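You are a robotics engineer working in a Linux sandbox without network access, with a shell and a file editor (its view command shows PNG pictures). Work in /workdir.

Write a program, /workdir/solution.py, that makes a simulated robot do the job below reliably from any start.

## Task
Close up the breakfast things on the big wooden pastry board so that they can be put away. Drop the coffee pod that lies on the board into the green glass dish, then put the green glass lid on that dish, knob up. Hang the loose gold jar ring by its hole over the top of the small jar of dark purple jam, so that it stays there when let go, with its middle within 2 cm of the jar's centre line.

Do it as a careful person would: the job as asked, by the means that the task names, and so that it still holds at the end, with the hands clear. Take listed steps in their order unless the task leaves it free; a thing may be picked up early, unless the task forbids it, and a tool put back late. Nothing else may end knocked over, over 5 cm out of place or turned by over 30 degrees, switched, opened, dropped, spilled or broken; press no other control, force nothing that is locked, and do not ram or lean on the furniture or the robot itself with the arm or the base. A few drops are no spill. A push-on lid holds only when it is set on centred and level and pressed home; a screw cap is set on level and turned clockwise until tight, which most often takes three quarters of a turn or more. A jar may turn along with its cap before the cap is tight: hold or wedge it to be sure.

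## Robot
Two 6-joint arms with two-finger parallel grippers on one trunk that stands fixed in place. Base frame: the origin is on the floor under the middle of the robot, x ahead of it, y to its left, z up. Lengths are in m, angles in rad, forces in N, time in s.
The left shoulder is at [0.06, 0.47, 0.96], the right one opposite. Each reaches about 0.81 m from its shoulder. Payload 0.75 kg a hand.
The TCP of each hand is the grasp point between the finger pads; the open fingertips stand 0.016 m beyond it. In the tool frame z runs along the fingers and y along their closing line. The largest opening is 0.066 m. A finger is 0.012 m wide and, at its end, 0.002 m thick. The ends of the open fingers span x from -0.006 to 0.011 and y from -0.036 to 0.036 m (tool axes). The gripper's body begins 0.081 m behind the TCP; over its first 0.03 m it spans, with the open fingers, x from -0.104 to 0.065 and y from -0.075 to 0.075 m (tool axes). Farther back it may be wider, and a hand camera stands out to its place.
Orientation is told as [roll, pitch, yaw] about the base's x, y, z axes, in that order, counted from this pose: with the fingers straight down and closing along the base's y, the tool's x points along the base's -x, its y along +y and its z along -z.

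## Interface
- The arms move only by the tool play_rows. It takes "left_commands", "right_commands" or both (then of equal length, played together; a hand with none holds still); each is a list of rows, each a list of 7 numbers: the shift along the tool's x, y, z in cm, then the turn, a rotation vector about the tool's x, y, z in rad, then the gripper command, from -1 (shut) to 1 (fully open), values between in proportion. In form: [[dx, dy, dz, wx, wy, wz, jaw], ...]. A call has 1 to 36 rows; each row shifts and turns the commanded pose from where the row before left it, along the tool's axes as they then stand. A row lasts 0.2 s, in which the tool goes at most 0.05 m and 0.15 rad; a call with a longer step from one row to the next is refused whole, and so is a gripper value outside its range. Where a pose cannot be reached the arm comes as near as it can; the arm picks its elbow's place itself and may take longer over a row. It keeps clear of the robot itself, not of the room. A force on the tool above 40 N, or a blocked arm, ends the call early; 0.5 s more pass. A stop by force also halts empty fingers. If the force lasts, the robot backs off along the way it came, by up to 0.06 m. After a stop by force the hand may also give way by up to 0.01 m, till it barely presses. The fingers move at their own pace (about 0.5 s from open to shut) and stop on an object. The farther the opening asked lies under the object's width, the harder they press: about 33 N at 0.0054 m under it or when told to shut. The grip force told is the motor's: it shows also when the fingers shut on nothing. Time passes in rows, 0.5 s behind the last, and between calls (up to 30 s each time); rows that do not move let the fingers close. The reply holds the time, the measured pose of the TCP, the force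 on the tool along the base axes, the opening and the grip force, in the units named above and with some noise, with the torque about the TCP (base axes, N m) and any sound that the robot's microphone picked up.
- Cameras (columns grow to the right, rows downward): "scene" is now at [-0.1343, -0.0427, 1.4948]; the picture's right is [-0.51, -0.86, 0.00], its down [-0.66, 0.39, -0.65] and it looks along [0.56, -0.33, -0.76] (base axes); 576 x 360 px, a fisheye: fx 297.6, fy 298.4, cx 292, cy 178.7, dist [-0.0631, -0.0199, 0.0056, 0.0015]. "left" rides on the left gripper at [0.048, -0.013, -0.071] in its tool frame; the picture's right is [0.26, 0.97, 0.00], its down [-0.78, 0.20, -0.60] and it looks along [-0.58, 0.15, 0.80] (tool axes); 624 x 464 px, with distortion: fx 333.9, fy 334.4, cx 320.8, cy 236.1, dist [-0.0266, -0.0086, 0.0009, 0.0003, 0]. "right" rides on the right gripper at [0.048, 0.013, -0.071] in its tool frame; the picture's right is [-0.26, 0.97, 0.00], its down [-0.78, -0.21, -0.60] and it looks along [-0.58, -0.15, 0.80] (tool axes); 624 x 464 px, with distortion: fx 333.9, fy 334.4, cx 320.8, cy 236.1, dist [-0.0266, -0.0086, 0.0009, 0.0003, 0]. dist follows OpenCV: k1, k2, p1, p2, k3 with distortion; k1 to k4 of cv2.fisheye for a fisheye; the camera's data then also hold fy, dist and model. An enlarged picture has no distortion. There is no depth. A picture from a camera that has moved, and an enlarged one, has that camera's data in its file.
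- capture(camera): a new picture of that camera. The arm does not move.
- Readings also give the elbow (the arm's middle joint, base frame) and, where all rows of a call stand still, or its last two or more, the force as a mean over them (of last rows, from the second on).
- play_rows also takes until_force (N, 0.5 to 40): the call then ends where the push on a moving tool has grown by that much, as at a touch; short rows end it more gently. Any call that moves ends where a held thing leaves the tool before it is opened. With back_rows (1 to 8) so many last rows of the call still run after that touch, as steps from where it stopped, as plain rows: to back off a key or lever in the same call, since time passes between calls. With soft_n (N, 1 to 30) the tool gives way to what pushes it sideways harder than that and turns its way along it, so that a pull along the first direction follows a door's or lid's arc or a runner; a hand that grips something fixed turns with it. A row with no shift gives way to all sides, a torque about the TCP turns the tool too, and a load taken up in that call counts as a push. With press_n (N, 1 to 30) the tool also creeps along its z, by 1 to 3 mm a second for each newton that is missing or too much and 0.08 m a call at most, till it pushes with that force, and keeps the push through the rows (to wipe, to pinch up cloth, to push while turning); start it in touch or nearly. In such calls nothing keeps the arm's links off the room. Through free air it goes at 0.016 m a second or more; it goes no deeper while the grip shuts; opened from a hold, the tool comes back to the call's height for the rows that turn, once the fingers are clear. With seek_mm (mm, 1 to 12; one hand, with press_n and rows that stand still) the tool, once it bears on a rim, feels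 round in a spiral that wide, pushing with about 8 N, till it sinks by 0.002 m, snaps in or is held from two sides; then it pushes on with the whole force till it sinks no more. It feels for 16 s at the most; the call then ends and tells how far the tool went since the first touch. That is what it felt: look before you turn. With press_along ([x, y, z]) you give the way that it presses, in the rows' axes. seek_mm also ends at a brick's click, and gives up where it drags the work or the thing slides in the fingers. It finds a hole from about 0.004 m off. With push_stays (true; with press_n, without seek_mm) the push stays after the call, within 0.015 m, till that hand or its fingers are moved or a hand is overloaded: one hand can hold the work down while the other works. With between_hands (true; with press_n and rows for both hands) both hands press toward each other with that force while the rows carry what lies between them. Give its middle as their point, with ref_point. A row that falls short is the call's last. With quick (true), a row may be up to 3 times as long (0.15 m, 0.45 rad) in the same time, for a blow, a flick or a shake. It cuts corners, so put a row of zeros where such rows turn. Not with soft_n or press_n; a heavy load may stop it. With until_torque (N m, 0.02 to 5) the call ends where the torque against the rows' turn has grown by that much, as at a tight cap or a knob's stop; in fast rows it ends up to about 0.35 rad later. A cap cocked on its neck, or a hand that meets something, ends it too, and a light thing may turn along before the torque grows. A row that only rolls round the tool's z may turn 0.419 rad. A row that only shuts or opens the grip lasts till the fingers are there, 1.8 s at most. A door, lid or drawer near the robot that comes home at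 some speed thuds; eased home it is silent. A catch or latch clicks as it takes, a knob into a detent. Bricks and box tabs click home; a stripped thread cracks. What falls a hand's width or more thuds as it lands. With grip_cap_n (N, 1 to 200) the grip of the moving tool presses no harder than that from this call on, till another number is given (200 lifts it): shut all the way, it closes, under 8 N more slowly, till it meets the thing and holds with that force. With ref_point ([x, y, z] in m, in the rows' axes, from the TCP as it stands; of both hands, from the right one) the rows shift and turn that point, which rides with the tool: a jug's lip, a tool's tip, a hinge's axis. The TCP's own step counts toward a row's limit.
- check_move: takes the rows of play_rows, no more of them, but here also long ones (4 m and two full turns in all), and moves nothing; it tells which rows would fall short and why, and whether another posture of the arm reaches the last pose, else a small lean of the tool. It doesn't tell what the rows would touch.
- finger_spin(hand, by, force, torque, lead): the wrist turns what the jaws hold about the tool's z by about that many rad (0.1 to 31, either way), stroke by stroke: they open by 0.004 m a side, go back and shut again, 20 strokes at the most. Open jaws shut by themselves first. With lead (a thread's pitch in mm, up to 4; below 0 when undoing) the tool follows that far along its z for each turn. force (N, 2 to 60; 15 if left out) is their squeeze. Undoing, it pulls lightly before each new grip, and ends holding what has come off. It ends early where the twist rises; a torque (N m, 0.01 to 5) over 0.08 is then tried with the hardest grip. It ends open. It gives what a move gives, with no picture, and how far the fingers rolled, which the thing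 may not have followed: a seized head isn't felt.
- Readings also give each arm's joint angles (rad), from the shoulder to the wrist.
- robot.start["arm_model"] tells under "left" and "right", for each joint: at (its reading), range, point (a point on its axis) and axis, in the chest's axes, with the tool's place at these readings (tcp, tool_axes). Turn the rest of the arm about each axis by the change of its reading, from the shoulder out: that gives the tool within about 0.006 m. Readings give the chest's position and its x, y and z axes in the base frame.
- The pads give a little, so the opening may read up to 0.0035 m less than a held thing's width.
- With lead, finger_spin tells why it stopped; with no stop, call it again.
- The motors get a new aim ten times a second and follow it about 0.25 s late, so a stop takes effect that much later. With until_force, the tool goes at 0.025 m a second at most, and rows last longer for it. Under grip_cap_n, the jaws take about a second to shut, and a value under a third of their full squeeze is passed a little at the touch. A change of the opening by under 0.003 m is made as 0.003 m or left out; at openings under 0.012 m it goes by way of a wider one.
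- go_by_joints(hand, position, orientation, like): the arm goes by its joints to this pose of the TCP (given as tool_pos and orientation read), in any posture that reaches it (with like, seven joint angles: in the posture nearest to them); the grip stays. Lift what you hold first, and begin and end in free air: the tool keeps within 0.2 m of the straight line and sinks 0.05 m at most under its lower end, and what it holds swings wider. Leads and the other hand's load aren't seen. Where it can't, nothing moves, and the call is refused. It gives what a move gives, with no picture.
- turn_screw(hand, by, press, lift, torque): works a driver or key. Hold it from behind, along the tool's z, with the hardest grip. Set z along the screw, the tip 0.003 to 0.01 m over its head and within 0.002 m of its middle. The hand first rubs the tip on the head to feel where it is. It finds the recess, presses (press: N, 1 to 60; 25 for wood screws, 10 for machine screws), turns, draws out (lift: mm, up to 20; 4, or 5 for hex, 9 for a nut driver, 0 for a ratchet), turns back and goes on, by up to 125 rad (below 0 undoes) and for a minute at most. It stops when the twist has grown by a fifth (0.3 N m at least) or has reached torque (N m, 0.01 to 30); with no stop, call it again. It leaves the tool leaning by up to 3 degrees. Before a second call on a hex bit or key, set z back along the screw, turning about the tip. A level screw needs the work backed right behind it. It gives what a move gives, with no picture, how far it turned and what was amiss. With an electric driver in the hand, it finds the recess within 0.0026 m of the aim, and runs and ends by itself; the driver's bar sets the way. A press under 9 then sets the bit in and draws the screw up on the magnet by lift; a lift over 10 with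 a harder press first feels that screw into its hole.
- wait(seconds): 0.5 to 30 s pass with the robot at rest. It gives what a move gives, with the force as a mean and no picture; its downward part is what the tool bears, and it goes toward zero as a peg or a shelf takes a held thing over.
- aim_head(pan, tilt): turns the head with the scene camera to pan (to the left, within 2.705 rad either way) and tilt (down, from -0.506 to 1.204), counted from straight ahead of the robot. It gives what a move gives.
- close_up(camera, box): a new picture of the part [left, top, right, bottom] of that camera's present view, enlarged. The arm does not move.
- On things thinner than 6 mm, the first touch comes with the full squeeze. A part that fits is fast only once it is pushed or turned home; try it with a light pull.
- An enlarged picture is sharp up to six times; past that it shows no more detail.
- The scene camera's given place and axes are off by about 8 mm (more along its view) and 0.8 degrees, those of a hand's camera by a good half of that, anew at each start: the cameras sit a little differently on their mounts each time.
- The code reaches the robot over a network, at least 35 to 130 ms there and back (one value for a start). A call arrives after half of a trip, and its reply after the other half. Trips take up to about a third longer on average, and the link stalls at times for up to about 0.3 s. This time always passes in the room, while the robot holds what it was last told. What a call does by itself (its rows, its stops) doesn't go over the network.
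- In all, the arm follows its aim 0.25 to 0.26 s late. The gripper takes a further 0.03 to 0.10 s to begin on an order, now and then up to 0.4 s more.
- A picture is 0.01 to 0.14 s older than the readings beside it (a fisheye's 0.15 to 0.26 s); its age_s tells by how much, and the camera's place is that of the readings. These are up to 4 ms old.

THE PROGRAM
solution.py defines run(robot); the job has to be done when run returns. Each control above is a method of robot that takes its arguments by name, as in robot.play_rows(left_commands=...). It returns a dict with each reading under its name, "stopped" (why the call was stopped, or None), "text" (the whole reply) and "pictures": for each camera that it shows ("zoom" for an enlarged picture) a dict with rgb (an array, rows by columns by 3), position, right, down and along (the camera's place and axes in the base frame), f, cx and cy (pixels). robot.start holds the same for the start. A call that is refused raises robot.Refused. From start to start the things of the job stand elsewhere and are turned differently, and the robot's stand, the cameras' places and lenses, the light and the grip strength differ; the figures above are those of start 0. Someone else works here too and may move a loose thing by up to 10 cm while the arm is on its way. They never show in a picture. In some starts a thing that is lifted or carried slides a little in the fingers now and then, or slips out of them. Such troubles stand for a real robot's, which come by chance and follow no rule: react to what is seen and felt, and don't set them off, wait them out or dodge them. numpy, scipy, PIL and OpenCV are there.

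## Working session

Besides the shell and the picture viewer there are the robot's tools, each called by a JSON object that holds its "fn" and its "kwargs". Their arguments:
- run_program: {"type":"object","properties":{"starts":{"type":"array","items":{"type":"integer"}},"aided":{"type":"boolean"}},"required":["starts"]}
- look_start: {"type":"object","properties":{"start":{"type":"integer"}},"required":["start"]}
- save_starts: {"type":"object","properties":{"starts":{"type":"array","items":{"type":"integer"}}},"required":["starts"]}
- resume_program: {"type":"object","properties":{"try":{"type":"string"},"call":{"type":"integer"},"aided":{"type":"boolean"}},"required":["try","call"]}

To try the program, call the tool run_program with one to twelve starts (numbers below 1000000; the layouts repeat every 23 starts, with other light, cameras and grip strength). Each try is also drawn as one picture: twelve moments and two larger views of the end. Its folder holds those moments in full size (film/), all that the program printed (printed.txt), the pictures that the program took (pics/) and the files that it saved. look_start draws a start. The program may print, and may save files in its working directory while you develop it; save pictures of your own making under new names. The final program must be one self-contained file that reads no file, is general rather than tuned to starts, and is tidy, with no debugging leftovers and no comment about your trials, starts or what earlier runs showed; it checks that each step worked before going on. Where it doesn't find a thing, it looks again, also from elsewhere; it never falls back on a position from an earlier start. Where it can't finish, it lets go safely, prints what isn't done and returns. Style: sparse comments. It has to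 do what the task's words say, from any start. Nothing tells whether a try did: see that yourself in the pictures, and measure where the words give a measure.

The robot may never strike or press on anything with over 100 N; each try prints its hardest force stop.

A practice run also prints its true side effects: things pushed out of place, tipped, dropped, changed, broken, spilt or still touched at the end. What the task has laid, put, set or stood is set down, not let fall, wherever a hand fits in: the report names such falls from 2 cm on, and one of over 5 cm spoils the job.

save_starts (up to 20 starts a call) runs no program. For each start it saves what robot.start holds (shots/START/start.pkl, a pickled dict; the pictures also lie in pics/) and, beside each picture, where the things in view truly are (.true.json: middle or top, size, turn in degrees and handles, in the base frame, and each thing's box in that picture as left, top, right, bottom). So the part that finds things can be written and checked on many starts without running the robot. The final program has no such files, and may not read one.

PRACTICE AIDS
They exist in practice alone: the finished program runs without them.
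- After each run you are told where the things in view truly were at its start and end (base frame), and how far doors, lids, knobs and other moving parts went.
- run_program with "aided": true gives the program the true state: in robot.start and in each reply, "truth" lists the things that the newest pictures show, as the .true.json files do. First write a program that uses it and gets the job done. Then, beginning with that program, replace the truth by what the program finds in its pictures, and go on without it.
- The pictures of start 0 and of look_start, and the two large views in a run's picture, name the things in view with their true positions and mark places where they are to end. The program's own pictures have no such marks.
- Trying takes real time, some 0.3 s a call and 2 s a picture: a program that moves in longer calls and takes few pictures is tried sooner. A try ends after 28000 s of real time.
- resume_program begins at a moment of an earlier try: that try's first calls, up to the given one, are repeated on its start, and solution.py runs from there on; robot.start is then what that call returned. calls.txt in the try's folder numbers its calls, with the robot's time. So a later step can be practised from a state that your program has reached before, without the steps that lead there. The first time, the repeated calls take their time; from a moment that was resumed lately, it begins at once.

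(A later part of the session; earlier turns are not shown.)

```bash
cd /workdir; cat src/10_head.py src/20_vision.py
```

```text
from collections import namedtuple

import cv2
import numpy as np
from scipy.spatial.transform import Rotation

UP = np.array([0.0, 0.0, 1.0])


def unit(v):
    return v / np.linalg.norm(v, axis=-1, keepdims=True)


def turn(vector):
    return Rotation.from_rotvec(vector).as_matrix()


def rotvec(matrix):
    return Rotation.from_matrix(matrix).as_rotvec()


def across(axis):
    """Two unit vectors square to an axis."""
    first = unit(np.cross(axis, np.eye(3)[np.argmin(np.abs(axis))]))
    return np.array([first, np.cross(axis, first)])


def lattice(half_x, half_y, step):
    nx, ny = round(half_x / step), round(half_y / step)
    return step * np.array([(i, j) for i in range(-nx, nx + 1) for j in range(-ny, ny + 1)], float)


# Contrast of a part against its surround, as weights on (green - red, blue - green, brightness).
GOLD, GREEN, WHITE = np.array([-1.5, -3, 0]), np.array([1.5, -0.3, -1.3]), np.array([3, 3, 0])
RED, DARK, SILVER, STEEL = np.array([[-3, 0.3, 0], [0, 0, -1.5], [0, 3, 0], [1, 2.5, -0.6]])

Part = namedtuple('Part', 'profile contrast samples behind through side', defaults=((), (), 0))

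# Profiles are (radius, height above the foot) in mm. Parts with a side show only from above (1) or below (-1).
SHAPES = {
    'dish': {
        'bowl': Part([(41.8, 0), (58.6, 13.9), (68.4, 29.7), (74.3, 45.9), (72.3, 65.7)], GREEN, 80)},
    'lid': {
        'dome': Part([(70.5, 0), (67.1, 15.5), (54.4, 31.9), (34.6, 45.3), (12, 52)], GREEN, 64, ['knob', 'stem']),
        'stem': Part([(7, 50), (13.2, 71.7)], STEEL, 0),
        'knob': Part([(13.2, 71.7), (10.8, 82.2), (0.2, 98)], STEEL, 48)},
    'pod': {
        'flange': Part([(23, 39), (25.2, 43.5)], WHITE, 24, side=-1),
        'label': Part([(18.4, 44.3)], -RED, 24, side=1),
        'print': Part([(24.1, 43.7)], RED, 24, side=1),
        'body': Part([(17.2, 0), (18.4, 2), (21.8, 40)], WHITE, 48, behind=['flange'])},
    'ring': {
        'wall': Part([(35.6, 0), (35.6, 14), (29, 16)], GOLD, 56),
        'top': Part([(28.9, 16)], -GOLD, 40, through=['bottom']),
        'bottom': Part([(33.8, 1.6)], -GOLD, 40, through=['top'])},
    'jar': {
        'band': Part([(30.5, 76.3), (30.6, 89.3), (29.6, 92)], GOLD, 56),
        'disc': Part([(24.8, 90.9)], SILVER, 32),
        'jam': Part([(29, 1.4), (31.1, 52.3)], DARK, 32, behind=['band'])},
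    'ramekin': {
        'wall': Part([(36.6, 0), (42.5, 45.2)], RED, 48),
        'inside': Part([(40.1, 44.6)], -RED, 40)},
}
RADIUS = {'pod': 0.025, 'ring': 0.036, 'jar': 0.035, 'dish': 0.074, 'lid': 0.071, 'ramekin': 0.043}
HEIGHT = {'pod': 0.044, 'ring': 0.016, 'jar': 0.092, 'dish': 0.066, 'lid': 0.098, 'ramekin': 0.046}
CIRCLE = np.array([[np.cos(a), np.sin(a)] for a in np.arange(40) * np.pi / 20])

Edges = namedtuple('Edges', 'points normals contrast')
Thing = namedtuple('Thing', 'kind foot axis score', defaults=(UP, 0.0))


def middle(thing):
    return thing.foot + thing.axis * HEIGHT[thing.kind] / 2


def shifted(thing, shift):
    return thing._replace(foot=thing.foot + shift)


def centred(kind, centre, axis):
    return Thing(kind, centre - axis * HEIGHT[kind] / 2, axis)


def solid(thing, name):
    profile = np.array(SHAPES[thing.kind][name].profile) / 1000
    rim = CIRCLE @ across(thing.axis)
    return (thing.foot + profile[:, :1, None] * rim + profile[:, 1:, None] * thing.axis).reshape(-1, 3)


def solids(thing):
    return [solid(thing, name) for name in SHAPES[thing.kind]]


class Sight:
    """Outlines of convex clouds of points, as seen from an eye that looks at a spot."""

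    def __init__(self, eye, spot):
        self.eye, self.along = eye, unit(spot - eye)
        self.plane = across(self.along)

    def flat(self, points):
        return (points - self.eye) @ self.plane.T / np.maximum((points - self.eye) @ self.along, 0.005)[:, None]

    def border(self, cloud):
        order = cv2.convexHull(np.float32(1000 * self.flat(cloud)), returnPoints=False)[:, 0]
        return cloud[np.append(order, order[0])]

    def within(self, points, border):
        corners = self.flat(border)
        edge, offset = np.diff(corners, axis=0), self.flat(points)[:, None] - corners[:-1]
        return np.all(edge[:, 0] * offset[..., 1] >= edge[:, 1] * offset[..., 0], axis=1)

    def edges(self, border, count, contrast):
        arc = np.append(0, np.cumsum(np.linalg.norm(np.diff(self.flat(border), axis=0), axis=1)))
        at = np.linspace(0, arc[-1], 2 * count + 1)[1::2]
        points = np.stack([np.interp(at, arc, border[:, i]) for i in range(3)], 1)
        normals = unit(np.cross(np.diff(border, axis=0)[np.searchsorted(arc, at) - 1], points - self.eye))
        return np.hstack([points, normals, np.tile(contrast, (count, 1))])


def outline(thing, eye, covers=()):
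    """The edges that a thing shows to an eye; covers are convex clouds of points in front of it."""
    sight = Sight(eye, middle(thing))
    borders = {name: sight.border(solid(thing, name)) for name in SHAPES[thing.kind]}
    covers = [sight.border(cover) for cover in covers]
    elevation = unit(eye - thing.foot - thing.axis * HEIGHT[thing.kind]) @ thing.axis
    rows = []
    for name, part in SHAPES[thing.kind].items():
        turned_away = part.side and part.side * elevation < 0.15
        edges = sight.edges(borders[name], 0 if turned_away else part.samples, part.contrast)
        for other in [borders[n] for n in part.behind] + covers:
            edges = edges[~sight.within(edges[:, :3], other)]
        for other in part.through:
            edges = edges[sight.within(edges[:, :3], borders[other])]
        rows.append(edges)
    return Edges(*np.split(np.vstack(rows), 3, axis=1))


class View:
    def __init__(self, picture):
        self.rgb = picture['rgb']
        self.eye = np.array(picture['position'], float)
        self.axes = Rotation.from_matrix([picture[k] for k in ('right', 'down', 'along')]).as_matrix()
        self.focal = np.array([picture['f'], picture.get('fy', picture['f'])])
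        self.centre = np.array([picture['cx'], picture['cy']])
        self.dist = picture.get('dist')
        self.fisheye = picture.get('model') == 'fisheye'
        self.layers = {}

    def project(self, points):
        local = (points - self.eye) @ self.axes.T
        xy = local[..., :2] / np.maximum(local[..., 2:], 1e-3)
        r2 = xy[..., :1] ** 2 + xy[..., 1:] ** 2 + 1e-12
        if self.fisheye:
            angle = np.arctan(np.sqrt(r2))
            xy = xy * angle * np.polyval([*self.dist[::-1], 1], angle ** 2) / np.sqrt(r2)
        elif self.dist is not None:
            k1, k2, p1, p2, k3 = self.dist
            skew = np.array([p2, p1])
            xy = xy * (np.polyval([k3, k2, k1, 1], np.minimum(r2, 3)) + 2 * (xy @ skew)[..., None]) + r2 * skew
        return xy * self.focal + self.centre

    def shows(self, points, margin=3):
        pixels = self.project(points)
        return np.all((pixels > margin) & (pixels < np.array(self.rgb.shape[1::-1]) - margin), axis=-1)

    def sample(self, points, blur):
        """Colour at a grid of 3D points, smoothed by about blur metres; NaN outside the picture."""
        distance = np.linalg.norm(points[len(points) // 2].mean(0) - self.eye)
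        level = int(np.clip(np.round(2 * np.log2(blur * self.focal[0] / distance)), 0, 7))
        if level not in self.layers:
            r, g, b = cv2.split(np.log(cv2.GaussianBlur(np.float32(self.rgb), (0, 0), 0.7) + 10))
            self.layers[level] = cv2.GaussianBlur(cv2.merge([g - r, b - g, g]), (0, 0), 0.7 * 2 ** (level / 2))
        pixels = np.float32(self.project(points))
        return cv2.remap(self.layers[level], pixels, None, cv2.INTER_LINEAR, borderValue=(np.nan,) * 3)

    def contrasts(self, edges, shifts, gap):
        """For each shift of the edges, the colour inside each of them less that outside."""
        inner, outer = (self.sample(edges.points + side * gap * edges.normals + shifts[:, None], 0.7 * gap)
                        for side in (-1, 1))
        return np.nan_to_num(inner - outer)

    def agreement(self, edges, shifts, gap):
        if len(edges.points) < 25:
            return np.zeros(len(shifts))
        return np.tanh(np.einsum('sec,ec->se', self.contrasts(edges, shifts, gap), edges.contrast)).mean(1)

    def offsets(self, edges, reach):
        """How far out along its normal each edge lies in the picture, and how clear it is."""
        steps = np.linspace(-1.25, 1.25, 31) * reach
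        colours = self.sample(edges.points[:, None] + steps[:, None] * edges.normals[:, None], reach / 8)
        line = np.einsum('esc,ec->es', colours, edges.contrast)
        drop = np.maximum(np.nan_to_num(line[:, :-6] - line[:, 6:]), 0)
        steps = steps[3:-3]
        best = np.argmax(drop * np.exp(-(steps / reach) ** 2), axis=1)
        peak = drop ** 3 * (np.abs(np.arange(len(steps)) - best[:, None]) <= 4) + 1e-9
        return peak @ steps / peak.sum(1), np.tanh(2 * drop[np.arange(len(best)), best])

    def adjust(self, edges, pivot, reach, give, so_far):
        """The small shift and turn that lay the edges on those in the picture, and the share that then fit."""
        offset, clear = self.offsets(edges, reach)
        jacobian = np.hstack([edges.normals, np.cross(edges.points - pivot, edges.normals)])
        prior = np.diag((0.001 / np.array([*give, give[3], give[3]])) ** 2)
        step = np.zeros(6)
        for scale in (1.0, 0.5, 0.3, 0.3):
            weighted = jacobian.T * clear / (1 + ((offset - jacobian @ step) / (scale * reach)) ** 2) ** 2
            step = np.linalg.solve(weighted @ jacobian + prior, weighted @ offset - prior @ so_far)
        return step, np.mean(clear / (1 + ((offset - jacobian @ step) / (0.6 * reach)) ** 2))

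    def refine(self, thing, give, covers=(), reaches=(6, 4, 3, 2, 2)):
        """Fits a thing's outline; give tells how far off (x, y, z, lean) the guess may be."""
        total = np.zeros(6)
        for reach in reaches:
            edges = outline(thing, self.eye, covers)
            shown = self.shows(edges.points)
            if shown.sum() < 25:
                return thing._replace(score=0.0)
            pivot, reach = middle(thing), max(reach, 4 * (thing.kind == 'dish'))
            step, score = self.adjust(Edges(*(e[shown] for e in edges)), pivot, reach / 1000, give, total)
            total += step
            lean = turn(step[3:])
            thing = Thing(thing.kind, pivot + step[:3] + lean @ (thing.foot - pivot), lean @ thing.axis, score)
        return thing

    def best_shifts(self, guesses, shifts, gap, covers, count):
        """The best few distinct ones of all guesses under all shifts."""
        scores = np.array([self.agreement(outline(g, self.eye, covers), shifts, gap) for g in guesses])
        feet = np.array([g.foot for g in guesses])[:, None] + shifts
        rays = unit(feet - self.eye) * np.linalg.norm(feet.mean((0, 1)) - self.eye)
        best = []
        for _ in range(count):
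            i = np.unravel_index(np.argmax(scores), scores.shape)
            best.append(guesses[i[0]]._replace(foot=feet[i], score=scores[i]))
            scores[np.linalg.norm(rays - rays[i], axis=-1) < 0.6 * RADIUS[guesses[0].kind]] = -1
        return best

    def search_level(self, guess, spread, covers=(), count=3):
        """Likely places of a thing at the height of the guess, up to spread (x, y) away from it."""
        cells = [shifted(guess, [x, y, 0]) for x, y in lattice(*spread, 0.08)]
        gap = 0.004 if RADIUS[guess.kind] < 0.06 else 0.006
        shifts = np.pad(lattice(0.04, 0.04, gap), ((0, 0), (0, 1)))
        return self.best_shifts(cells, shifts, gap, covers, count)

    def track(self, guess, spread, give, covers=()):
        """Finds a thing that is within spread of the guess in any direction."""
        sight = unit(middle(guess) - self.eye)
        distance = np.linalg.norm(middle(guess) - self.eye)
        depths = np.unique(lattice(spread, 0, 0.08 * distance)[:, 0])
        guesses = [shifted(guess, d * sight) for d in depths]
        found = self.best_shifts(guesses, lattice(spread, spread, 0.003) @ across(sight), 0.003, covers, 2)
        fits = [self.refine(f, give, covers) for f in [guess] + found]
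        return max(fits, key=lambda f: f.score - 0.1 * np.linalg.norm(f.foot - guess.foot) / spread)
```

```bash
cd /workdir; cat src/30_arm.py src/40_hand.py
```

```text
JOINTS = [0, 1, 3, 4, 5, 6]
TOOL_DOWN = np.diag([-1.0, 1.0, -1.0])
OPEN = 0.066

Pose = namedtuple('Pose', 'pos rot')


class Setback(Exception):
    """A step did not go as planned and has to be begun again."""


def facing(tilt, heading):
    """Tool axes with the fingers tilted forward from straight down, closing along a level line."""
    return Rotation.from_euler('xyz', [0, -tilt, heading]).as_matrix() @ TOOL_DOWN


def difference(start, end):
    return np.append(end.pos - start.pos, rotvec(end.rot @ start.rot.T))


def between(start, end, stride, swing=0.1):
    """Poses along the straight way from start (left out) to end."""
    gap = difference(start, end)
    count = int(max(np.linalg.norm(gap[:3]) / stride, np.linalg.norm(gap[3:]) / swing)) + 1
    return [Pose(start.pos + t * gap[:3], turn(t * gap[3:]) @ start.rot) for t in np.arange(1, count + 1) / count]


class Arm:
    """One arm. Its joints stick, so each is commanded ahead of its goal by a lead that is learnt while moving."""

    def __init__(self, robot, side):
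        self.robot, self.side = robot, side
        self.model = {k: np.array(v) for k, v in robot.start['arm_model'][side].items()}
        self.chest = np.array(robot.start['chest position'])
        self.shoulder = self.chest + self.model['point'][1]
        self.learnt = np.zeros((2, 6))
        self.lean = np.eye(3)
        self.opening = OPEN
        self.read(robot.start)
        self.aim = self.reading

    @property
    def pose(self):
        """The reading, turned by the lean that the hand's camera has shown it to have."""
        return Pose(self.reading.pos, self.lean @ self.reading.rot)

    def read(self, reply):
        rot = Rotation.from_euler('xyz', reply[self.side + '_orientation']).as_matrix() @ TOOL_DOWN
        self.reading = Pose(np.array(reply[self.side + '_tool_pos']), rot)
        self.joints = np.array(reply[self.side + '_joint angles'])[JOINTS]
        self.width = reply[self.side + '_gripper_width']
        self.squeeze = reply[self.side + '_finger_force']
        if reply['stopped']:
            self.aim = self.reading
            raise Setback(f'the {self.side} arm was stopped: {reply["stopped"]}')

    def forward(self, joints):
        rot, pos, axes, pivots = np.eye(3), self.chest, [], []
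        for j, angle in zip(JOINTS, joints):
            axis, point = self.model['axis'][j], self.model['point'][j]
            axes.append(rot @ axis)
            pivots.append(rot @ point + pos)
            rot = rot @ turn(axis * (angle - self.model['at'][j]))
            pos = pivots[-1] - rot @ point
        pose = Pose(rot @ self.model['tcp'] + pos, rot @ self.model['tool_axes'].T)
        return pose, np.hstack([np.cross(axes, pose.pos - pivots), axes]).T

    def inverse(self, pose, joints):
        for _ in range(30):
            reached, jacobian = self.forward(joints)
            step = np.linalg.solve(jacobian.T @ jacobian + 1e-5 * np.eye(6), jacobian.T @ difference(reached, pose))
            joints = joints + step / max(1, np.abs(step).max() / 0.3)
            if np.abs(step).max() < 1e-4:
                break
        return joints

    def wrist(self, pose):
        return pose.pos - 0.2 * pose.rot[:, 2] - self.shoulder

    def leads(self, pose):
        """Lead of each joint when it turns up (first row) and down."""
        shoulder = -0.04 - 0.122 * (np.hypot(*self.wrist(pose)[:2]) - 0.45)
        return self.learnt + [[0.004, 0, 0.003, 0.003, 0.008, 0.005],
                              [-0.003, min(shoulder, -0.01), -0.022, -0.007, -0.008, -0.005]]

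    def play(self, poses, **options):
        rows, jaw = [], float(np.clip(2 * self.opening / OPEN - 1, -1, 1))
        for goal in poses:
            for pose in between(self.aim, goal, 0.045, 0.14):
                shift, spin = difference(self.aim, pose).reshape(2, 3) @ self.aim.rot
                rows.append([*(100 * shift).tolist(), *spin.tolist(), jaw])
                self.aim = pose
        for first in range(0, len(rows), 36):
            self.read(self.robot.play_rows(**{self.side + '_commands': rows[first:first + 36]}, **options))

    def glide(self, poses, stride=0.02, learn=True):
        """Goes straight from pose to pose."""
        poses = [Pose(pose.pos, self.lean.T @ pose.rot) for pose in poses]
        slip = difference(self.forward(self.joints)[0], self.reading)

        def solve(pose, joints):
            return self.inverse(Pose(pose.pos - slip[:3], turn(-slip[3:]) @ pose.rot), joints)

        joints = anchor = self.joints
        lead = solve(self.aim, joints) - joints
        way, aims = np.zeros(6), []
        for start, end in zip([self.reading] + poses, poses):
            for pose in between(start, end, stride):
                joints = solve(pose, joints)
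                moving = np.abs(joints - anchor) > [0.0006, 0.0006, 0.001, 0.0015, 0.0015, 0.003]
                way, anchor = np.where(moving, np.sign(joints - anchor), way), np.where(moving, joints, anchor)
                lead = np.select([way > 0, way < 0], self.leads(pose), lead)
                aim = self.forward(joints + lead)[0]
                aims.append(Pose(aim.pos + slip[:3], turn(slip[3:]) @ aim.rot))
        self.play(aims + aims[-1:])
        if learn:
            surplus = solve(self.aim, self.joints) - self.joints - self.leads(self.pose)
            self.learnt = np.clip(self.learnt + 0.7 * surplus * [way > 0, way < 0], -0.04, 0.04)

    def settle(self, pose, tolerance=0.0012, stride=0.01):
        for _ in range(5):
            self.glide([pose], stride)
            gap = difference(self.pose, pose)
            if np.linalg.norm(gap[:3]) < tolerance and np.linalg.norm(gap[3:]) < 0.03:
                break

    def swing(self, pose):
        """Goes by the joints through free air; this also makes the commanded pose known again."""
        orientation = Rotation.from_matrix(pose.rot @ TOOL_DOWN).as_euler('xyz')
        self.aim = pose
        self.read(self.robot.go_by_joints(hand=self.side, position=pose.pos.tolist(), orientation=orientation.tolist()))

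    def grip(self, opening, **options):
        self.opening = opening
        self.play([self.aim], **options)


# Cross-sections (z, x from, x to, thickness) of a finger and boxes (x, y, z ranges) of the gripper, in mm.
FINGER = [(16, -2, 8, 1.4), (-14, -7.4, 14.6, 13.3), (-50, -30, 30, 25), (-80, -30, 30, 25)]
BODY = [(-22, 30, -75, 75, -105, -80), (-35, 35, -35, 35, -200, -105), (-125, -30, -22, 22, -140, -90)]
CAMERA = {'left': (40, 66, -28, -2, -100, -69), 'right': (40, 66, 2, 28, -100, -69)}
MOUNTS = np.array([(x, y, z) for x, y in lattice(0.012, 0.012, 0.0012) for z in np.arange(-7, 8) * 0.0018])
BLEND = np.array([[1, 0], [2 / 3, 1 / 3], [1 / 3, 2 / 3], [0, 1]])
FILLING = np.kron(np.kron(BLEND, BLEND), BLEND)


def placed(points, pose):
    return points @ pose.rot.T + pose.pos


def backed(pose, distance):
    return Pose(pose.pos - distance * pose.rot[:, 2], pose.rot)


def raised(pose, height):
    return Pose(pose.pos + height * UP, pose.rot)


def moved(pose, shift):
    return Pose(pose.pos + shift, pose.rot)


def in_tool(thing, pose):
    return thing._replace(foot=(thing.foot - pose.pos) @ pose.rot, axis=thing.axis @ pose.rot)


def finger_blocks(opening):
    return [np.array([(x, side * (500 * opening + y), z) for z, *xs, thick in ends for x in xs for y in (0, thick)]) / 1000
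            for ends in zip(FINGER, FINGER[1:]) for side in (-1, 1)]


class Hand(Arm):
    """An arm with its gripper and camera. bias is its frame's shift from that of the scene camera."""

    def __init__(self, robot, side):
        super().__init__(robot, side)
        self.home = Pose(np.array([0.3, self.shoulder[1], 1.16]), facing(0, 0))
        self.bias, self.doubt = np.zeros(3), np.eye(3) * 0.012 ** 2
        self.mount, self.mount_scores = np.zeros(3), []
        self.held = None

    def blocks(self, opening):
        boxes = [np.array([(x, y, z) for x in b[:2] for y in b[2:4] for z in b[4:]]) / 1000
                 for b in BODY + [CAMERA[self.side]]]
        return finger_blocks(opening) + boxes

    def cloud(self, opening):
        return np.vstack([FILLING @ block for block in self.blocks(opening)])

    def scene_covers(self):
        return [placed(block, self.pose) - self.bias for block in self.blocks(self.width)]

    def finger_covers(self):
        return [placed(block, self.pose) for block in finger_blocks(self.width)[:4]]

    def tie(self, bias, sight, depth_error):
        """Takes in a measure of the bias that is sharp across a line of sight and less so along it."""
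        noise = np.eye(3) * 0.001 ** 2 + np.outer(unit(sight), unit(sight)) * depth_error ** 2
        gain = self.doubt @ np.linalg.inv(self.doubt + noise)
        self.bias = self.bias + gain @ (bias - self.bias)
        self.doubt = self.doubt - gain @ self.doubt + np.eye(3) * 0.001 ** 2

    def holds(self):
        return bool(self.held) and GRIPS[self.held.kind].widths[0] <= self.width <= GRIPS[self.held.kind].widths[1]

    def load(self):
        return self.held._replace(foot=placed(self.held.foot, self.pose), axis=self.pose.rot @ self.held.axis)

    def weigh_mounts(self, view):
        """Scores the camera's possible offsets on its mount by how well the fingertips' outline fits."""
        rows = []
        for block in finger_blocks(self.width)[:2]:
            sight = Sight(view.eye, placed(block.mean(0), self.reading))
            rows.append(sight.edges(sight.border(placed(block, self.reading)), 80, np.zeros(3)))
        rows = np.vstack(rows)
        tips = Edges(*np.split(rows[(rows[:, :3] - self.reading.pos) @ self.reading.rot[:, 2] > -0.012], 3, axis=1))
        contrasts = view.contrasts(tips, MOUNTS @ self.reading.rot.T, 0.0008)
        self.mount_scores.append(np.tanh(np.linalg.norm(contrasts * [4, 4, 2.5], axis=-1)).mean(1))
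        weights = np.exp(80 * np.mean(self.mount_scores, axis=0) - 0.5 * np.sum((MOUNTS / 0.004) ** 2, axis=1))
        weights *= np.linalg.norm(MOUNTS - MOUNTS[np.argmax(weights)], axis=1) < 0.004
        self.mount = weights @ MOUNTS / weights.sum()

    def look(self):
        view = View(self.robot.capture(camera=self.side)['pictures'][self.side])
        if self.held is None and self.width > 0.05:
            self.weigh_mounts(view)
        view.eye = self.pose.pos + self.lean @ (view.eye - self.pose.pos) - self.pose.rot @ self.mount
        view.axes = view.axes @ self.lean.T
        return view

    def straighten(self, upright):
        """Corrects the lean by a thing that is known to stand upright, and gives that thing's corrected place."""
        fix = turn(np.cross(upright.axis, UP))
        self.lean = fix @ self.lean
        centre = self.pose.pos + fix @ (middle(upright) - self.pose.pos)
        return upright._replace(foot=centre - UP * HEIGHT[upright.kind] / 2, axis=UP)
```

```bash
cd /workdir; cat src/50_board.py src/55_plan.py
```

```text
WORKSPACE = np.array([0.52, 0.0, 0.93])
RESTING = (0.02, 0.02, 0.0002, 0.005)
HEAD_AIMS = [(0.0, 0.75), (0.3, 0.6), (-0.3, 0.9)]
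SURE = {'dish': 0.55, 'lid': 0.38, 'pod': 0.48, 'ring': 0.56, 'jar': 0.52, 'ramekin': 0.38}

# What the gripper keeps clear of: tubes (inner radius, outer radius, top) in mm.
TUBES = {
    'dish': [(62, 74, 66), (50, 74, 30), (-99, 74, 10)],
    'lid': [(-99, 71, 16), (-99, 66, 32), (-99, 53, 45), (-99, 33, 53), (-99, 14, 98)],
    'pod': [(-99, 25, 46)],
    'jar': [(-99, 35, 72), (-99, 31, 92)],
    'ring': [(29, 36, 16)],
    'ramekin': [(-99, 43, 46)],
}


def apart(a, b):
    return np.linalg.norm((middle(a) - middle(b))[:2])


def freedom(thing):
    """How far the fit of a thing at rest may go from the guess."""
    return RESTING if abs(thing.axis[2]) > 0.999 else (0.02, 0.02, 0.001, 0.1)


def convincing(view, thing):
    """Whether a fit is good enough; a jar also has to be dark below its band, which a ring is not."""
    if thing.kind == 'jar':
        edges = outline(thing, view.eye)
        jam = Edges(*(e[edges.points[:, 2] < thing.foot[2] + 0.06] for e in edges))
        if np.tanh(view.contrasts(jam, np.zeros((1, 3)), 0.007) @ DARK).mean() < 0.35:
            return False
    return thing.score > SURE[thing.kind]


class Board:
    """What the scene camera knows of the things, in its own frame."""

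    def __init__(self, robot):
        self.robot = robot
        self.things = {}
        self.level = WORKSPACE[2]
        self.wide = None

    def aim(self, pan, tilt):
        self.robot.aim_head(pan=pan, tilt=tilt)
        self.robot.wait(seconds=0.5)
        self.wide = View(self.robot.capture(camera='scene')['pictures']['scene'])

    def zoom(self, spot, radius):
        size = np.array(self.wide.rgb.shape[1::-1])
        side = int(np.clip(2 * radius * self.wide.focal[0] / np.linalg.norm(spot - self.wide.eye), 96, size.min()))
        corner = np.clip(self.wide.project(spot) - side / 2, 0, size - side).astype(int).tolist()
        reply = self.robot.close_up(camera='scene', box=corner + [c + side for c in corner])
        return View(reply['pictures']['zoom'])

    def candidates(self, view, guess, give):
        """Likely places of a thing, best first, leaving out those where another thing is known to be."""
        others = [t for t in self.things.values() if t.kind != guess.kind]
        found = [view.refine(c, give) for c in view.search_level(guess, (0.24, 0.4), count=5)]
        free = [f for f in found if all(apart(f, t) > 0.7 * (RADIUS[f.kind] + RADIUS[t.kind]) for t in others)]
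        return sorted(free, key=lambda f: -f.score)

    def survey(self):
        """Finds the things on the board, and its height from their sizes in the pictures."""
        views = {}
        overview = self.zoom(WORKSPACE, 0.4)
        for kind in SHAPES:
            if kind in self.things:
                continue
            for guess in self.candidates(overview, Thing(kind, WORKSPACE), (0.02, 0.02, 0.01, 0.005))[:3]:
                views[kind] = self.zoom(middle(guess), 0.1)
                thing = views[kind].track(guess, 0.01, (0.03, 0.03, 0.03, 0.005))
                if convincing(views[kind], thing):
                    self.things[kind] = thing
                    break
        heights = [t.foot[2] for t in self.things.values() if t.kind != 'dish']
        self.level = np.median(heights or [self.level])
        for kind in views.keys() & self.things.keys():
            ray = self.things[kind].foot - views[kind].eye
            foot = views[kind].eye + ray * (self.level - views[kind].eye[2]) / ray[2]
            self.things[kind] = views[kind].refine(Thing(kind, foot), RESTING)

    def hiding(self, thing):
        """The solids of the things that may stand in front of a thing."""
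        def distance(t):
            return np.linalg.norm((middle(t) - self.wide.eye)[:2])

        return [cloud for other in self.things.values() for cloud in solids(other)
                if other.kind != thing.kind and distance(other) < distance(thing) + 0.03]

    def confirm(self, guess):
        view = self.zoom(middle(guess), 0.1)
        thing = view.refine(guess, freedom(guess), self.hiding(guess))
        if convincing(view, thing):
            self.things[thing.kind] = thing
        return self.things.get(thing.kind) is thing

    def search(self, view, kind):
        """Likely places of a thing anywhere on the board, in any way that it can lie."""
        lying = [unit(np.append(a, 0.16)) for a in CIRCLE[::4]]
        centre = np.append(WORKSPACE[:2], self.level + HEIGHT[kind] / 2)
        guesses = [centred(kind, centre, axis) for axis in [UP] + ([-UP] + lying if kind == 'pod' else [])]
        return sorted((f for g in guesses for f in self.candidates(view, g, freedom(g))), key=lambda f: -f.score)

    def find(self, kind):
        """Looks for a thing where it was, then all over the board."""
        if kind in self.things and self.confirm(self.things[kind]):
            return True
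        return any(map(self.confirm, self.search(self.zoom(WORKSPACE, 0.4), kind)[:4]))

    def expect(self, kind, covers):
        """Makes sure that a thing has not been moved, as far as it can be seen past the covers."""
        thing = self.things[kind]
        covers = covers + self.hiding(thing)
        if len(outline(thing, self.wide.eye, covers).points) > 32:
            seen = self.zoom(middle(thing), 0.1).refine(thing, freedom(thing), covers)
            if seen.score < 0.5 * SURE[kind] or apart(seen, thing) > 0.005:
                raise Setback(f'the {kind} has been moved')

    def pod_share(self, dish):
        """The share of the dish's opening that is both redder and paler than its green glass."""
        disc = np.pad(np.linspace(0.05, 1, 15)[:, None, None] ** 0.5 * 0.06 * CIRCLE, ((0, 0), (0, 0), (0, 1)))
        colours = self.zoom(middle(dish), 0.1).sample(dish.foot + HEIGHT['dish'] * UP + disc, 0.003)
        excess = (colours - np.median(colours, axis=(0, 1))) @ np.transpose([[-1, 0, 1], [-1, 1, 0]])
        return np.mean(excess.min(-1) > 0.5)

    def lid_over(self, dish):
        """The lid as it lies on the dish, or None."""
        guess = Thing('lid', dish.foot + HEIGHT['dish'] * UP)
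        view = self.zoom(middle(guess), 0.1)
        lid = view.track(guess, 0.02, (0.02, 0.02, 0.002, 0.1), solids(dish))
        return lid if lid.score > SURE['lid'] else None

    def top_colours(self, jar):
        centre = jar.foot + 0.084 * UP
        disc = np.linspace(0.05, 1, 15)[:, None, None] ** 0.5 * 0.026 * CIRCLE @ across(unit(centre - self.wide.eye))
        return self.zoom(centre, 0.1).sample(centre + disc, 0.0015)

    def ring_over(self, jar):
        """The ring as it hangs on the jar, or None. The more it leans, the lower and farther aside it hangs."""
        top = jar.foot + HEIGHT['jar'] * UP
        view, covers = self.zoom(top, 0.1), [solid(jar, 'band')]
        leans = [np.append(lean, 0) for lean in lattice(0.7, 0.7, 0.175) if np.linalg.norm(lean) < 0.8]
        guesses = [centred('ring', top + 0.008 * UP + 0.013 * (lean - np.linalg.norm(lean) * UP),
                           turn(np.cross(UP, lean)) @ UP) for lean in leans]
        shifts = lattice(0.004, 0.004, 0.002) @ across(unit(top - view.eye))
        ring = view.best_shifts(guesses, shifts, 0.002, covers, 1)[0]
        ring = view.refine(ring, (0.002, 0.002, 0.002, 0.05), covers, (3, 2, 2))
        return ring if ring.score > 0.35 else None

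    def gaps(self, points, without=()):
        """The least distance of the points from the board and from each thing."""
        gaps = {'board': points[:, 2].min() - self.level}
        for kind, thing in self.things.items():
            if kind not in without:
                inner, outer, top = np.array(TUBES[kind]).T[..., None] / 1000
                radial = np.hypot(*(points[:, :2] - middle(thing)[:2]).T)
                beside = np.maximum(radial - outer, inner - radial)
                above = points[:, 2] - middle(thing)[2] + HEIGHT[kind] / 2 - top
                corner = (beside > 0) & (above > 0)
                gaps[kind] = np.where(corner, np.hypot(beside, above), np.maximum(beside, above)).min()
        return gaps


REACH = 0.575
TILTS = np.radians(np.arange(25, 77, 3))
SWERVES = np.arange(-8, 9) * 0.12

# The TCP's height above a thing's foot and its shift aside, the openings before and after, and a good hold.
Grip = namedtuple('Grip', 'height aside opening release force widths')
GRIPS = {
    'pod': Grip(0.034, 0.0, OPEN, 0.058, 12, (0.034, 0.056)),
    'lid': Grip(0.074, 0.0, OPEN, 0.05, 200, (0.014, 0.030)),
    'ring': Grip(0.021, 0.032, 0.028, 0.036, 20, (0.0008, 0.010)),
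}


def cheapest(options, extra):
    """The option with the least sum of its own cost and the extra cost, which is dear to work out."""
    best, choice = np.inf, None
    for cost, option in sorted(options, key=lambda o: o[0]):
        if cost >= best:
            break
        total = cost + extra(option)
        if total < best:
            best, choice = total, option
    return choice


def crowding(gap, least, ample):
    return np.inf if gap < least else 6 * max(0, (ample - gap) / (ample - least)) ** 2


def stances(hand, spot):
    """Tool axes from which a hand can work at a spot, each with its tilt and a cost for turning aside."""
    straight = np.arctan2(*(spot - hand.shoulder)[1::-1])
    return [(tilt, 1.5 * swerve ** 2, facing(tilt, straight + swerve)) for tilt in TILTS for swerve in SWERVES]


def strain(hand, pose):
    """Cost of a pose near the end of the arm's reach or with a nearly straight wrist."""
    wrist = hand.wrist(moved(pose, hand.bias))
    distance = np.linalg.norm(wrist)
    if not 0.25 < distance < 0.6:
        return np.inf
    forearm = turn(unit(np.cross(UP, wrist)) * np.arccos(distance / 0.606)) @ wrist / distance
    bend = np.arccos(forearm @ pose.rot[:, 2])
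    stretch = max(0, (distance - 0.545) / 0.025) ** 2 + max(0, (distance - REACH) / 0.003) ** 2
    return stretch + 30 * max(0, 0.45 - bend) ** 2


def within_reach(hand, pose):
    wrist = hand.wrist(pose)
    excess = np.hypot(*wrist[:2]) - np.sqrt(max(REACH ** 2 - wrist[2] ** 2, 0))
    return Pose(pose.pos - max(excess, 0) * unit(wrist * [1, 1, 0]), pose.rot)


def ahead(rot):
    return unit(rot[:, 2] * [1, 1, 0])


def grasp_pose(thing, rot, side):
    grip = GRIPS[thing.kind]
    rise = (grip.height - HEIGHT[thing.kind] / 2) * thing.axis * thing.axis[2]
    return Pose(middle(thing) + rise + side * grip.aside * rot[:, 1], rot)


def bringing(held, centre, rot):
    """The pose that puts the middle of a held thing at a spot."""
    return Pose(centre - rot @ middle(held), rot)


def choose_grasp(board, hands, thing, goal, stiffness):
    """The hand, tool axes and side for taking a thing to a goal; stiffness is the cost of tilting it on the way."""
    grip, options = GRIPS[thing.kind], []
    for hand in hands:
        for side in (1, -1) if grip.aside else (1,):
            onward = dict.fromkeys(TILTS, np.inf)
            for tilt, cost, rot in stances(hand, goal):
                there = grasp_pose(centred(thing.kind, goal, UP), rot, side)
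                onward[tilt] = min(onward[tilt], cost + strain(hand, there))
            for tilt, cost, rot in stances(hand, thing.foot):
                cost += strain(hand, raised(grasp_pose(thing, rot, side), 0.015)) + 8 * (tilt - 0.6) ** 2
                cost += min(c + stiffness * (t - tilt) ** 2 for t, c in onward.items())
                cost += 30 * (thing.axis @ rot[:, 1] * (thing.axis @ np.cross(UP, rot[:, 1]))) ** 2
                options.append((cost + (side * hand.shoulder[1] < 0 < grip.aside), (hand, rot, side)))

    def closeness(option):
        hand, rot, side = option
        pose, cloud = grasp_pose(thing, rot, side), hand.cloud(grip.opening)
        gaps = board.gaps(np.vstack([placed(cloud, backed(pose, d)) for d in (0, 0.02, 0.045, 0.075)]))
        own = min(gaps.pop('board'), gaps.pop(thing.kind))
        return crowding(own, 0.0, 0.004) + crowding(min(gaps.values(), default=1), 0.002, 0.018)

    choice = cheapest(options, closeness)
    if choice is None:
        raise Setback(f'there is no room to take the {thing.kind}')
    return choice


def choose_delivery(board, hand, held, spots, stiffness, hover, without=()):
    """The spot, out of (cost, spot) pairs, and the tool axes for letting a held thing go."""
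    options = []
    for _, cost, rot in stances(hand, spots[0][1]):
        cost += stiffness * np.sum((rot @ held.axis - UP) ** 2)
        options += [(cost + price + strain(hand, raised(bringing(held, spot, rot), 0.01)), (spot, rot))
                    for price, spot in spots]
    cloud = hand.cloud(GRIPS[held.kind].release)

    def closeness(option):
        pose = bringing(held, *option)
        cost = crowding(min(board.gaps(placed(cloud, pose), without).values()), 0.004, 0.012)
        if cost < np.inf:
            load = centred(held.kind, option[0] + hover * UP, pose.rot @ held.axis)
            covers = [placed(block, raised(pose, hover)) for block in hand.blocks(GRIPS[held.kind].widths[0])]
            shown = len(outline(load, board.wide.eye, covers).points) / len(outline(load, board.wide.eye).points)
            cost += 10 * (1 - shown) ** 2
        return cost

    choice = cheapest(options, closeness)
    if choice is None:
        raise Setback(f'there is no room to let go of the {held.kind}')
    spot, rot = choice
    roll = np.cross(rot @ held.axis, UP) @ ahead(rot) if stiffness > 50 else 0
    return spot, turn(roll * ahead(rot)) @ rot
```

```bash
cd /workdir; cat src/60_job.py; cat dev/t_x3.py; cat dev/t_full.py
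```

```text
ATTEMPTS = 6


class Job:
    def __init__(self, robot):
        self.robot = robot
        self.board = Board(robot)
        self.hands = [Hand(robot, 'left'), Hand(robot, 'right')]
        self.placed = set()
        self.origin = self.bare_jar = None
        self.regrasps = 2

    def prepare(self):
        for hand in self.hands:
            hand.swing(hand.home)
            hand.grip(OPEN)
            hand.look()
        for pan, tilt in HEAD_AIMS:
            self.board.aim(pan, tilt)
            self.board.survey()
            if len(self.board.things) == len(SHAPES):
                break

    def need(self, *kinds):
        """Finds some things, and sees whether the others that are loose on the board have been moved."""
        for kind in self.board.things.keys() - self.placed - set(kinds):
            self.board.find(kind)
        for kind in kinds:
            if not (self.board.find(kind) or any(self.look_out(hand, kind) for hand in self.hands)):
                raise Setback(f'the {kind} was not found')
        return [self.board.things[kind] for kind in kinds]

    def look_out(self, hand, kind):
        """Looks for a thing from the side of the board, with a hand's camera."""
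        side = np.sign(hand.shoulder[1])
        hand.glide([Pose(np.array([0.45, 0.35 * side, 1.15]), facing(0.3, -side))], 0.03)
        view = hand.look()
        hand.glide([hand.home], 0.03)
        view.eye = view.eye - hand.bias
        for guess in self.board.search(view, kind)[:3]:
            if convincing(view, guess):
                self.board.things[kind] = guess
                return True
        return False

    def travel(self, hand, goal):
        """Goes up, across and down, as low as is clear of the things."""
        cloud = np.vstack([hand.cloud(hand.width)] + (solids(hand.held) if hand.held else []))
        start, goal = hand.pose, within_reach(hand, goal)
        for height in np.arange(min(start.pos[2], goal.pos[2]), 1.25, 0.01):
            ends = [within_reach(hand, raised(p, max(0, height - p.pos[2]))) for p in (start, goal)]
            if all(min(self.board.gaps(placed(cloud, p) - hand.bias).values()) > 0.015
                   for p in between(*ends, 0.015)):
                break
        hand.doubt = hand.doubt + np.eye(3) * min(0.03 * np.linalg.norm(goal.pos - start.pos), 0.008) ** 2
        hand.glide(ends, 0.025)
        hand.settle(goal, 0.003)

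    def retreat(self, hand):
        """Puts back what a hand still holds and takes it home."""
        if hand.holds():
            self.travel(hand, raised(self.origin, 0.015))
            self.set_down(hand, self.origin, 0.003)
        if hand.held:
            self.let_go(hand)
        hand.glide([backed(raised(hand.pose, 0.025), 0.025)], 0.006)
        hand.glide([within_reach(hand, raised(hand.pose, hand.home.pos[2] - hand.pose.pos[2])), hand.home], 0.03)
        hand.swing(hand.home)
        hand.grip(OPEN)

    def sight(self, hand, guess, spread):
        """Finds a thing with the hand's camera and ties the hand's frame to it."""
        view = hand.look()
        thing = view.track(guess, spread, (0.015, 0.015, 0.015, 0.04 if spread > 0.02 else 0.01), hand.finger_covers())
        if thing.score < 0.75 * SURE[guess.kind]:
            raise Setback(f'the {guess.kind} is not where it was')
        if guess.axis[2] > 0.99:
            thing = hand.straighten(thing)
        hand.tie(middle(thing) - middle(self.board.things[thing.kind]), middle(thing) - view.eye, 0.002)
        return thing

    def pick(self, thing, goal, stiffness):
        """Takes up a thing so that it can be brought to a goal, and gives the hand."""
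        grip = GRIPS[thing.kind]
        hand, rot, side = choose_grasp(self.board, self.hands, thing, goal, stiffness)
        self.travel(hand, moved(backed(grasp_pose(thing, rot, side), 0.075), hand.bias))
        self.board.expect(thing.kind, hand.scene_covers())
        thing = self.sight(hand, shifted(thing, hand.bias), 0.03)
        hand.grip(grip.opening)
        for distance in (0.04, 0.015):
            hand.settle(backed(grasp_pose(thing, rot, side), distance), 0.002)
            thing = self.sight(hand, thing, 0.009)
        hand.settle(grasp_pose(thing, rot, side))
        hand.grip(0.0, grip_cap_n=grip.force)
        hand.held, self.origin = in_tool(thing, hand.pose), hand.pose
        if not hand.holds():
            raise Setback(f'the fingers missed the {thing.kind}')
        taken = self.board.things.pop(thing.kind)
        nearest = min(self.board.things.values(), key=lambda t: apart(t, taken) - RADIUS[t.kind])
        away = unit((taken.foot - nearest.foot) * [1, 1, 0])
        hand.glide([moved(hand.pose, 0.02 * UP + 0.005 * away)], 0.005)
        self.check_hold(hand)
        return hand

    def check_hold(self, hand):
        """Makes sure that the load is still in the fingers, and notes how it sits there."""
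        load = hand.load()
        if not hand.holds():
            raise Setback(f'the {load.kind} slipped out of the fingers')
        seen = hand.look().track(load, 0.009, (0.005, 0.005, 0.005, 0.1), hand.finger_covers())
        if seen.score > 0.75 * SURE[load.kind]:
            hand.held = in_tool(seen, hand.pose)

    def spot_load(self, hand):
        """Ties the hand's frame to the scene camera's by the load."""
        guess = shifted(hand.load(), -hand.bias)
        view = self.board.zoom(middle(guess), 0.1)
        seen = view.track(guess, 0.015, (0.01, 0.01, 0.01, 0.05), hand.scene_covers())
        if seen.score > 0.75 * SURE[guess.kind]:
            hand.tie(middle(hand.load()) - middle(seen), middle(seen) - view.eye, 0.002 / seen.score ** 2 * 0.7)

    def bring(self, hand, target, spots, stiffness, hover, without=()):
        """Carries the load to just above the best of some spots on a target, and gives the pose that puts it there."""
        for _ in range(3):
            held = hand.held
            spot, rot = choose_delivery(self.board, hand, held, spots, stiffness, hover, without)
            self.travel(hand, bringing(held, spot + hand.bias + hover * UP, rot))
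            self.check_hold(hand)
            if held.axis @ hand.held.axis > np.cos(0.07):
                break
        self.spot_load(hand)
        self.board.expect(target, hand.scene_covers() + solids(shifted(hand.load(), -hand.bias)))
        return bringing(hand.held, spot + hand.bias, rot)

    def set_down(self, hand, pose, press):
        hand.settle(raised(pose, 0.007))
        hand.glide([raised(pose, -press)], 0.003, learn=False)

    def let_go(self, hand):
        kind, hand.held = hand.held.kind, None
        hand.grip(GRIPS[kind].release, grip_cap_n=200)

    def pod_into_dish(self):
        dish, pod = self.need('dish', 'pod')
        lowest = dish.foot + (0.012 + HEIGHT['pod'] / 2) * UP
        stiffness = 20 * (pod.axis[2] > 0.9)
        hand = self.pick(pod, lowest + 0.035 * UP, stiffness)
        back = unit((hand.shoulder - dish.foot) * [1, 1, 0])
        spots = [(250 * drop + 30 * near, lowest + drop * UP + near * back)
                 for drop in np.arange(10) * 0.004 for near in (0, 0.012, 0.024)]
        hand.settle(self.bring(hand, 'dish', spots, stiffness, 0.04), 0.003)
        self.let_go(hand)

    def lid_onto_dish(self):
        dish, lid = self.need('dish', 'lid')
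        spot = dish.foot + (HEIGHT['dish'] + HEIGHT['lid'] / 2) * UP
        hand = self.pick(lid, spot + 0.015 * UP, 300)
        self.set_down(hand, self.bring(hand, 'dish', [(0, spot)], 300, 0.02), 0.007)
        self.let_go(hand)

    def ring_onto_jar(self):
        """Lets the ring go level and a little beyond the jar's middle, so that it tips over the top and wedges."""
        jar, ring = self.need('jar', 'ring')
        self.bare_jar = self.board.top_colours(jar)
        spot = jar.foot + (HEIGHT['jar'] + HEIGHT['ring'] / 2) * UP
        hand = self.pick(ring, spot + 0.04 * UP, 150)
        pitched = hand.load().axis[2] < np.cos(0.07)
        pose = self.bring(hand, 'jar', [(0, spot)], 300, 0.035, ['jar'])
        lean = np.arccos((pose.rot @ hand.held.axis)[2])
        if pitched and lean > 0.12 and self.regrasps:
            self.regrasps -= 1
            raise Setback('the ring sits askew in the fingers')
        self.set_down(hand, moved(pose, (0.0025 - 0.03 * lean ** 2) * ahead(pose.rot) + 0.029 * lean * UP), 0.001)
        self.let_go(hand)

    def pod_is_in(self):
        return self.board.pod_share(*self.need('dish')) > 0.06

    def lid_is_on(self):
        dish = self.board.things['dish']
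        lid = self.board.lid_over(dish)
        if lid:
            self.board.things['lid'] = lid
        return bool(lid) and apart(lid, dish) < 0.008 and lid.axis[2] > np.cos(0.12)

    def ring_is_on(self):
        if self.bare_jar is None or 'ring' in self.board.things:
            return False
        jar = self.board.things['jar']
        change = self.board.top_colours(jar) - self.bare_jar
        self.covered = np.mean(np.linalg.norm(change - np.median(change, axis=(0, 1)), axis=-1) > 0.25)
        ring = self.board.ring_over(jar)
        return self.covered > 0.12 and bool(ring) and apart(ring, jar) < 0.02

    def tried(self, action):
        """Does an action and gives its result; after a setback it says so and gives False."""
        try:
            return action() is not False
        except (Setback, self.robot.Refused) as setback:
            print(f'Setback: {setback}')
            return False

    def see_through(self, kind, step, check):
        for _ in range(ATTEMPTS):
            self.tried(step)
            for hand in self.hands:
                for _ in range(3):
                    if np.linalg.norm(hand.pose.pos - hand.home.pos) > 0.04:
                        self.tried(lambda: self.retreat(hand))
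            if self.tried(lambda: bool(check())):
                self.placed |= {kind, 'dish'} if kind == 'lid' else {kind}
                return True
        return False


def run(robot):
    job = Job(robot)
    steps = [('pod', job.pod_into_dish, job.pod_is_in),
             ('lid', job.lid_onto_dish, job.lid_is_on),
             ('ring', job.ring_onto_jar, job.ring_is_on)]
    job.tried(job.prepare)
    while steps and job.see_through(*steps[0]):
        steps.pop(0)
    print('Not done: ' + ', '.join(step.__name__.replace('_', ' ') for _, step, _ in steps) if steps else 'Done.')
def run(robot):
    global VERB
    VERB=False; robot=Spy(robot); job=Job(robot); h=job.hands[0]; h.opening=0.0
    h.aim=raised(h.reading,-0.0)
    def st(tag):
        robot.capture(camera='scene'); robot.capture(camera='left'); print(tag,((tr('ring')-tr('jar'))*1000).round(),TR['jar ring']['tilt'],(h.pose.pos*1000).round(),end=' | ')
    st('before')
    h.grip(0.036,grip_cap_n=200); st('open')
    for i in range(4):
        h.glide([backed(raised(h.pose,0.004),0.004)],0.006); st(i)
import sys
_run=run
def wrap(cls,name,after):
    f=getattr(cls,name)
    def g(self,*a,**k):
        r=f(self,*a,**k); after(self,r,*a); return r
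    setattr(cls,name,g)
def instrument(out):
    S={}
    def say(*a):
        for f in (out,sys.stdout): print(*a,file=f)
    lg=Job.let_go; pk=Job.pick; tri=Job.tried; ex=Board.expect
    def let_go(self,hand):
        k=hand.held.kind; to={'pod':'dish','lid':'dish','ring':'jar'}[k]
        if TR:
            self.board.zoom(middle(hand.load())-hand.bias,0.1); S[k]=f"{k} {ang(hand.pose.rot).round()} {((tr(k)-tr(to))*1000).round()} {TR[NAMES[k]]['tilt']}"
        print('LETGO',NCALL[0],k,S.get(k),hand.width); lg(self,hand)
    def pick(self,thing,*a):
        print('PICK',thing.kind,NCALL[0]); hand=pk(self,thing,*a); print('  w',hand.side,ang(hand.pose.rot),hand.width,'held',middle(hand.held)*1000,'bias',hand.bias*1000,'lean',rotvec(hand.lean)*57.3); return hand
    def tried(self,action):
        def a():
            try: return action()
            except (Setback,self.robot.Refused) as e: print('SB',NCALL[0],str(e)[:110],file=out); raise
        return tri(self,a)
    Job.let_go=let_go; Job.pick=pick; Job.tried=tried
    def res(k,to,extra):
        s=f"{S.pop(k,k)} -> {((tr(k)-tr(to))*1000).round()} {TR[NAMES[k]]['tilt']}" if TR else k
        say(s,'|',extra)
    wrap(Board,'pod_share',lambda s,r,d: res('pod','dish',f'{r:.2f}'))
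    def rel(r,d): return r and f"{((middle(r)-middle(d))*1000).round()} {np.arccos(r.axis[2])*57.3:.0f} {r.score:.2f}"
    wrap(Board,'lid_over',lambda s,r,d: res('lid','dish',rel(r,d)))
    wrap(Board,'ring_over',lambda s,r,d: res('ring','jar',rel(r,d)))
    wrap(Job,'ring_is_on',lambda s,r: say('cov',round(getattr(s,'covered',-1),2)))
    def sv(s,r):
        global VERB; VERB=True
        for t in s.things.values(): print(desc(t))
    wrap(Board,'survey',sv)
    def expect(self,kind,covers):
        th=self.things[kind]; rf=View.refine; n=len(outline(th,self.wide.eye,covers).points)
        def refine(v,*a,**k):
            r=rf(v,*a,**k); print('   expect',n,desc(r),(middle(r)-middle(th))*1000); return r
        View.refine=refine
        try: ex(self,kind,covers)
        finally: View.refine=rf
    Board.expect=expect
    zm=Board.zoom
    def zoom(self,spot,radius):
        v=zm(self,spot,radius); ZOOMS.append(dict(call=NCALL[0],rgb=v.rgb,pic={k:x for k,x in v.__dict__.items() if k not in('layers','rgb')},things={k:tuple(t) for k,t in self.things.items()},level=self.level,truth=dict(TR))); return v
    Board.zoom=zoom
ZOOMS=[]
def run(robot):
    global VERB
    out=sys.stdout; sys.stdout=open('log.txt','w'); VERB=False
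    instrument(out)
    try: _run(Spy(robot))
    finally:
        dump(); import pickle; pickle.dump(ZOOMS,open('zooms.pkl','wb')); sys.stdout.close(); sys.stdout=out; print(open('log.txt').read().splitlines()[-1])
```

{"fn": "resume_program", "kwargs": {"try": "035_start3", "call": 122, "aided": true}}

```text
start 3: the program ran to its end; ended at 124 s after 17 calls; force stops 0; side effects: none; picture: runs/036_start3/film.png
truly, at the start (base frame, m): coffee pod middle [0.441, 0.235, 0.956], turned 0.0 degrees; candy dish middle [0.461, 0.015, 0.967], turned 0.0 degrees; candy dish lid middle [0.461, -0.135, 0.983], turned 0.0 degrees; jar ring middle [0.443, 0.14, 0.942], turned 0.0 degrees; preserve jar middle [0.536, 0.13, 0.98], turned 0.0 degrees; ramekin middle [0.531, 0.245, 0.957], turned 0.0 degrees
truly, at the end (base frame, m): candy dish middle [0.461, 0.015, 0.967], turned 0.0 degrees; candy dish lid middle [0.459, 0.016, 1.049], turned 24.0 degrees; jar ring middle [0.634, 0.09, 0.942], turned 112.0 degrees; preserve jar middle [0.536, 0.13, 0.98], turned 0.0 degrees; ramekin middle [0.531, 0.245, 0.957], turned 0.0 degrees; pastry board middle [0.781, 0.052, 0.922], turned -2.0 degrees
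before [ 4. -2. 54.] 1 [ 552.  158. 1050.] | open [ 6. -3. 53.] 14 [ 552.  158. 1050.] | 0 [11. -2. 45.] 35 [ 550.  159. 1060.] | 1 [14. -3. 43.] 41 [ 548.  160. 1067.] | 2 [102. -46. -18.] 147 [ 546.  162. 1074.] | 3 [ 98. -40. -38.] 180 [ 544.  162. 1080.] |
```

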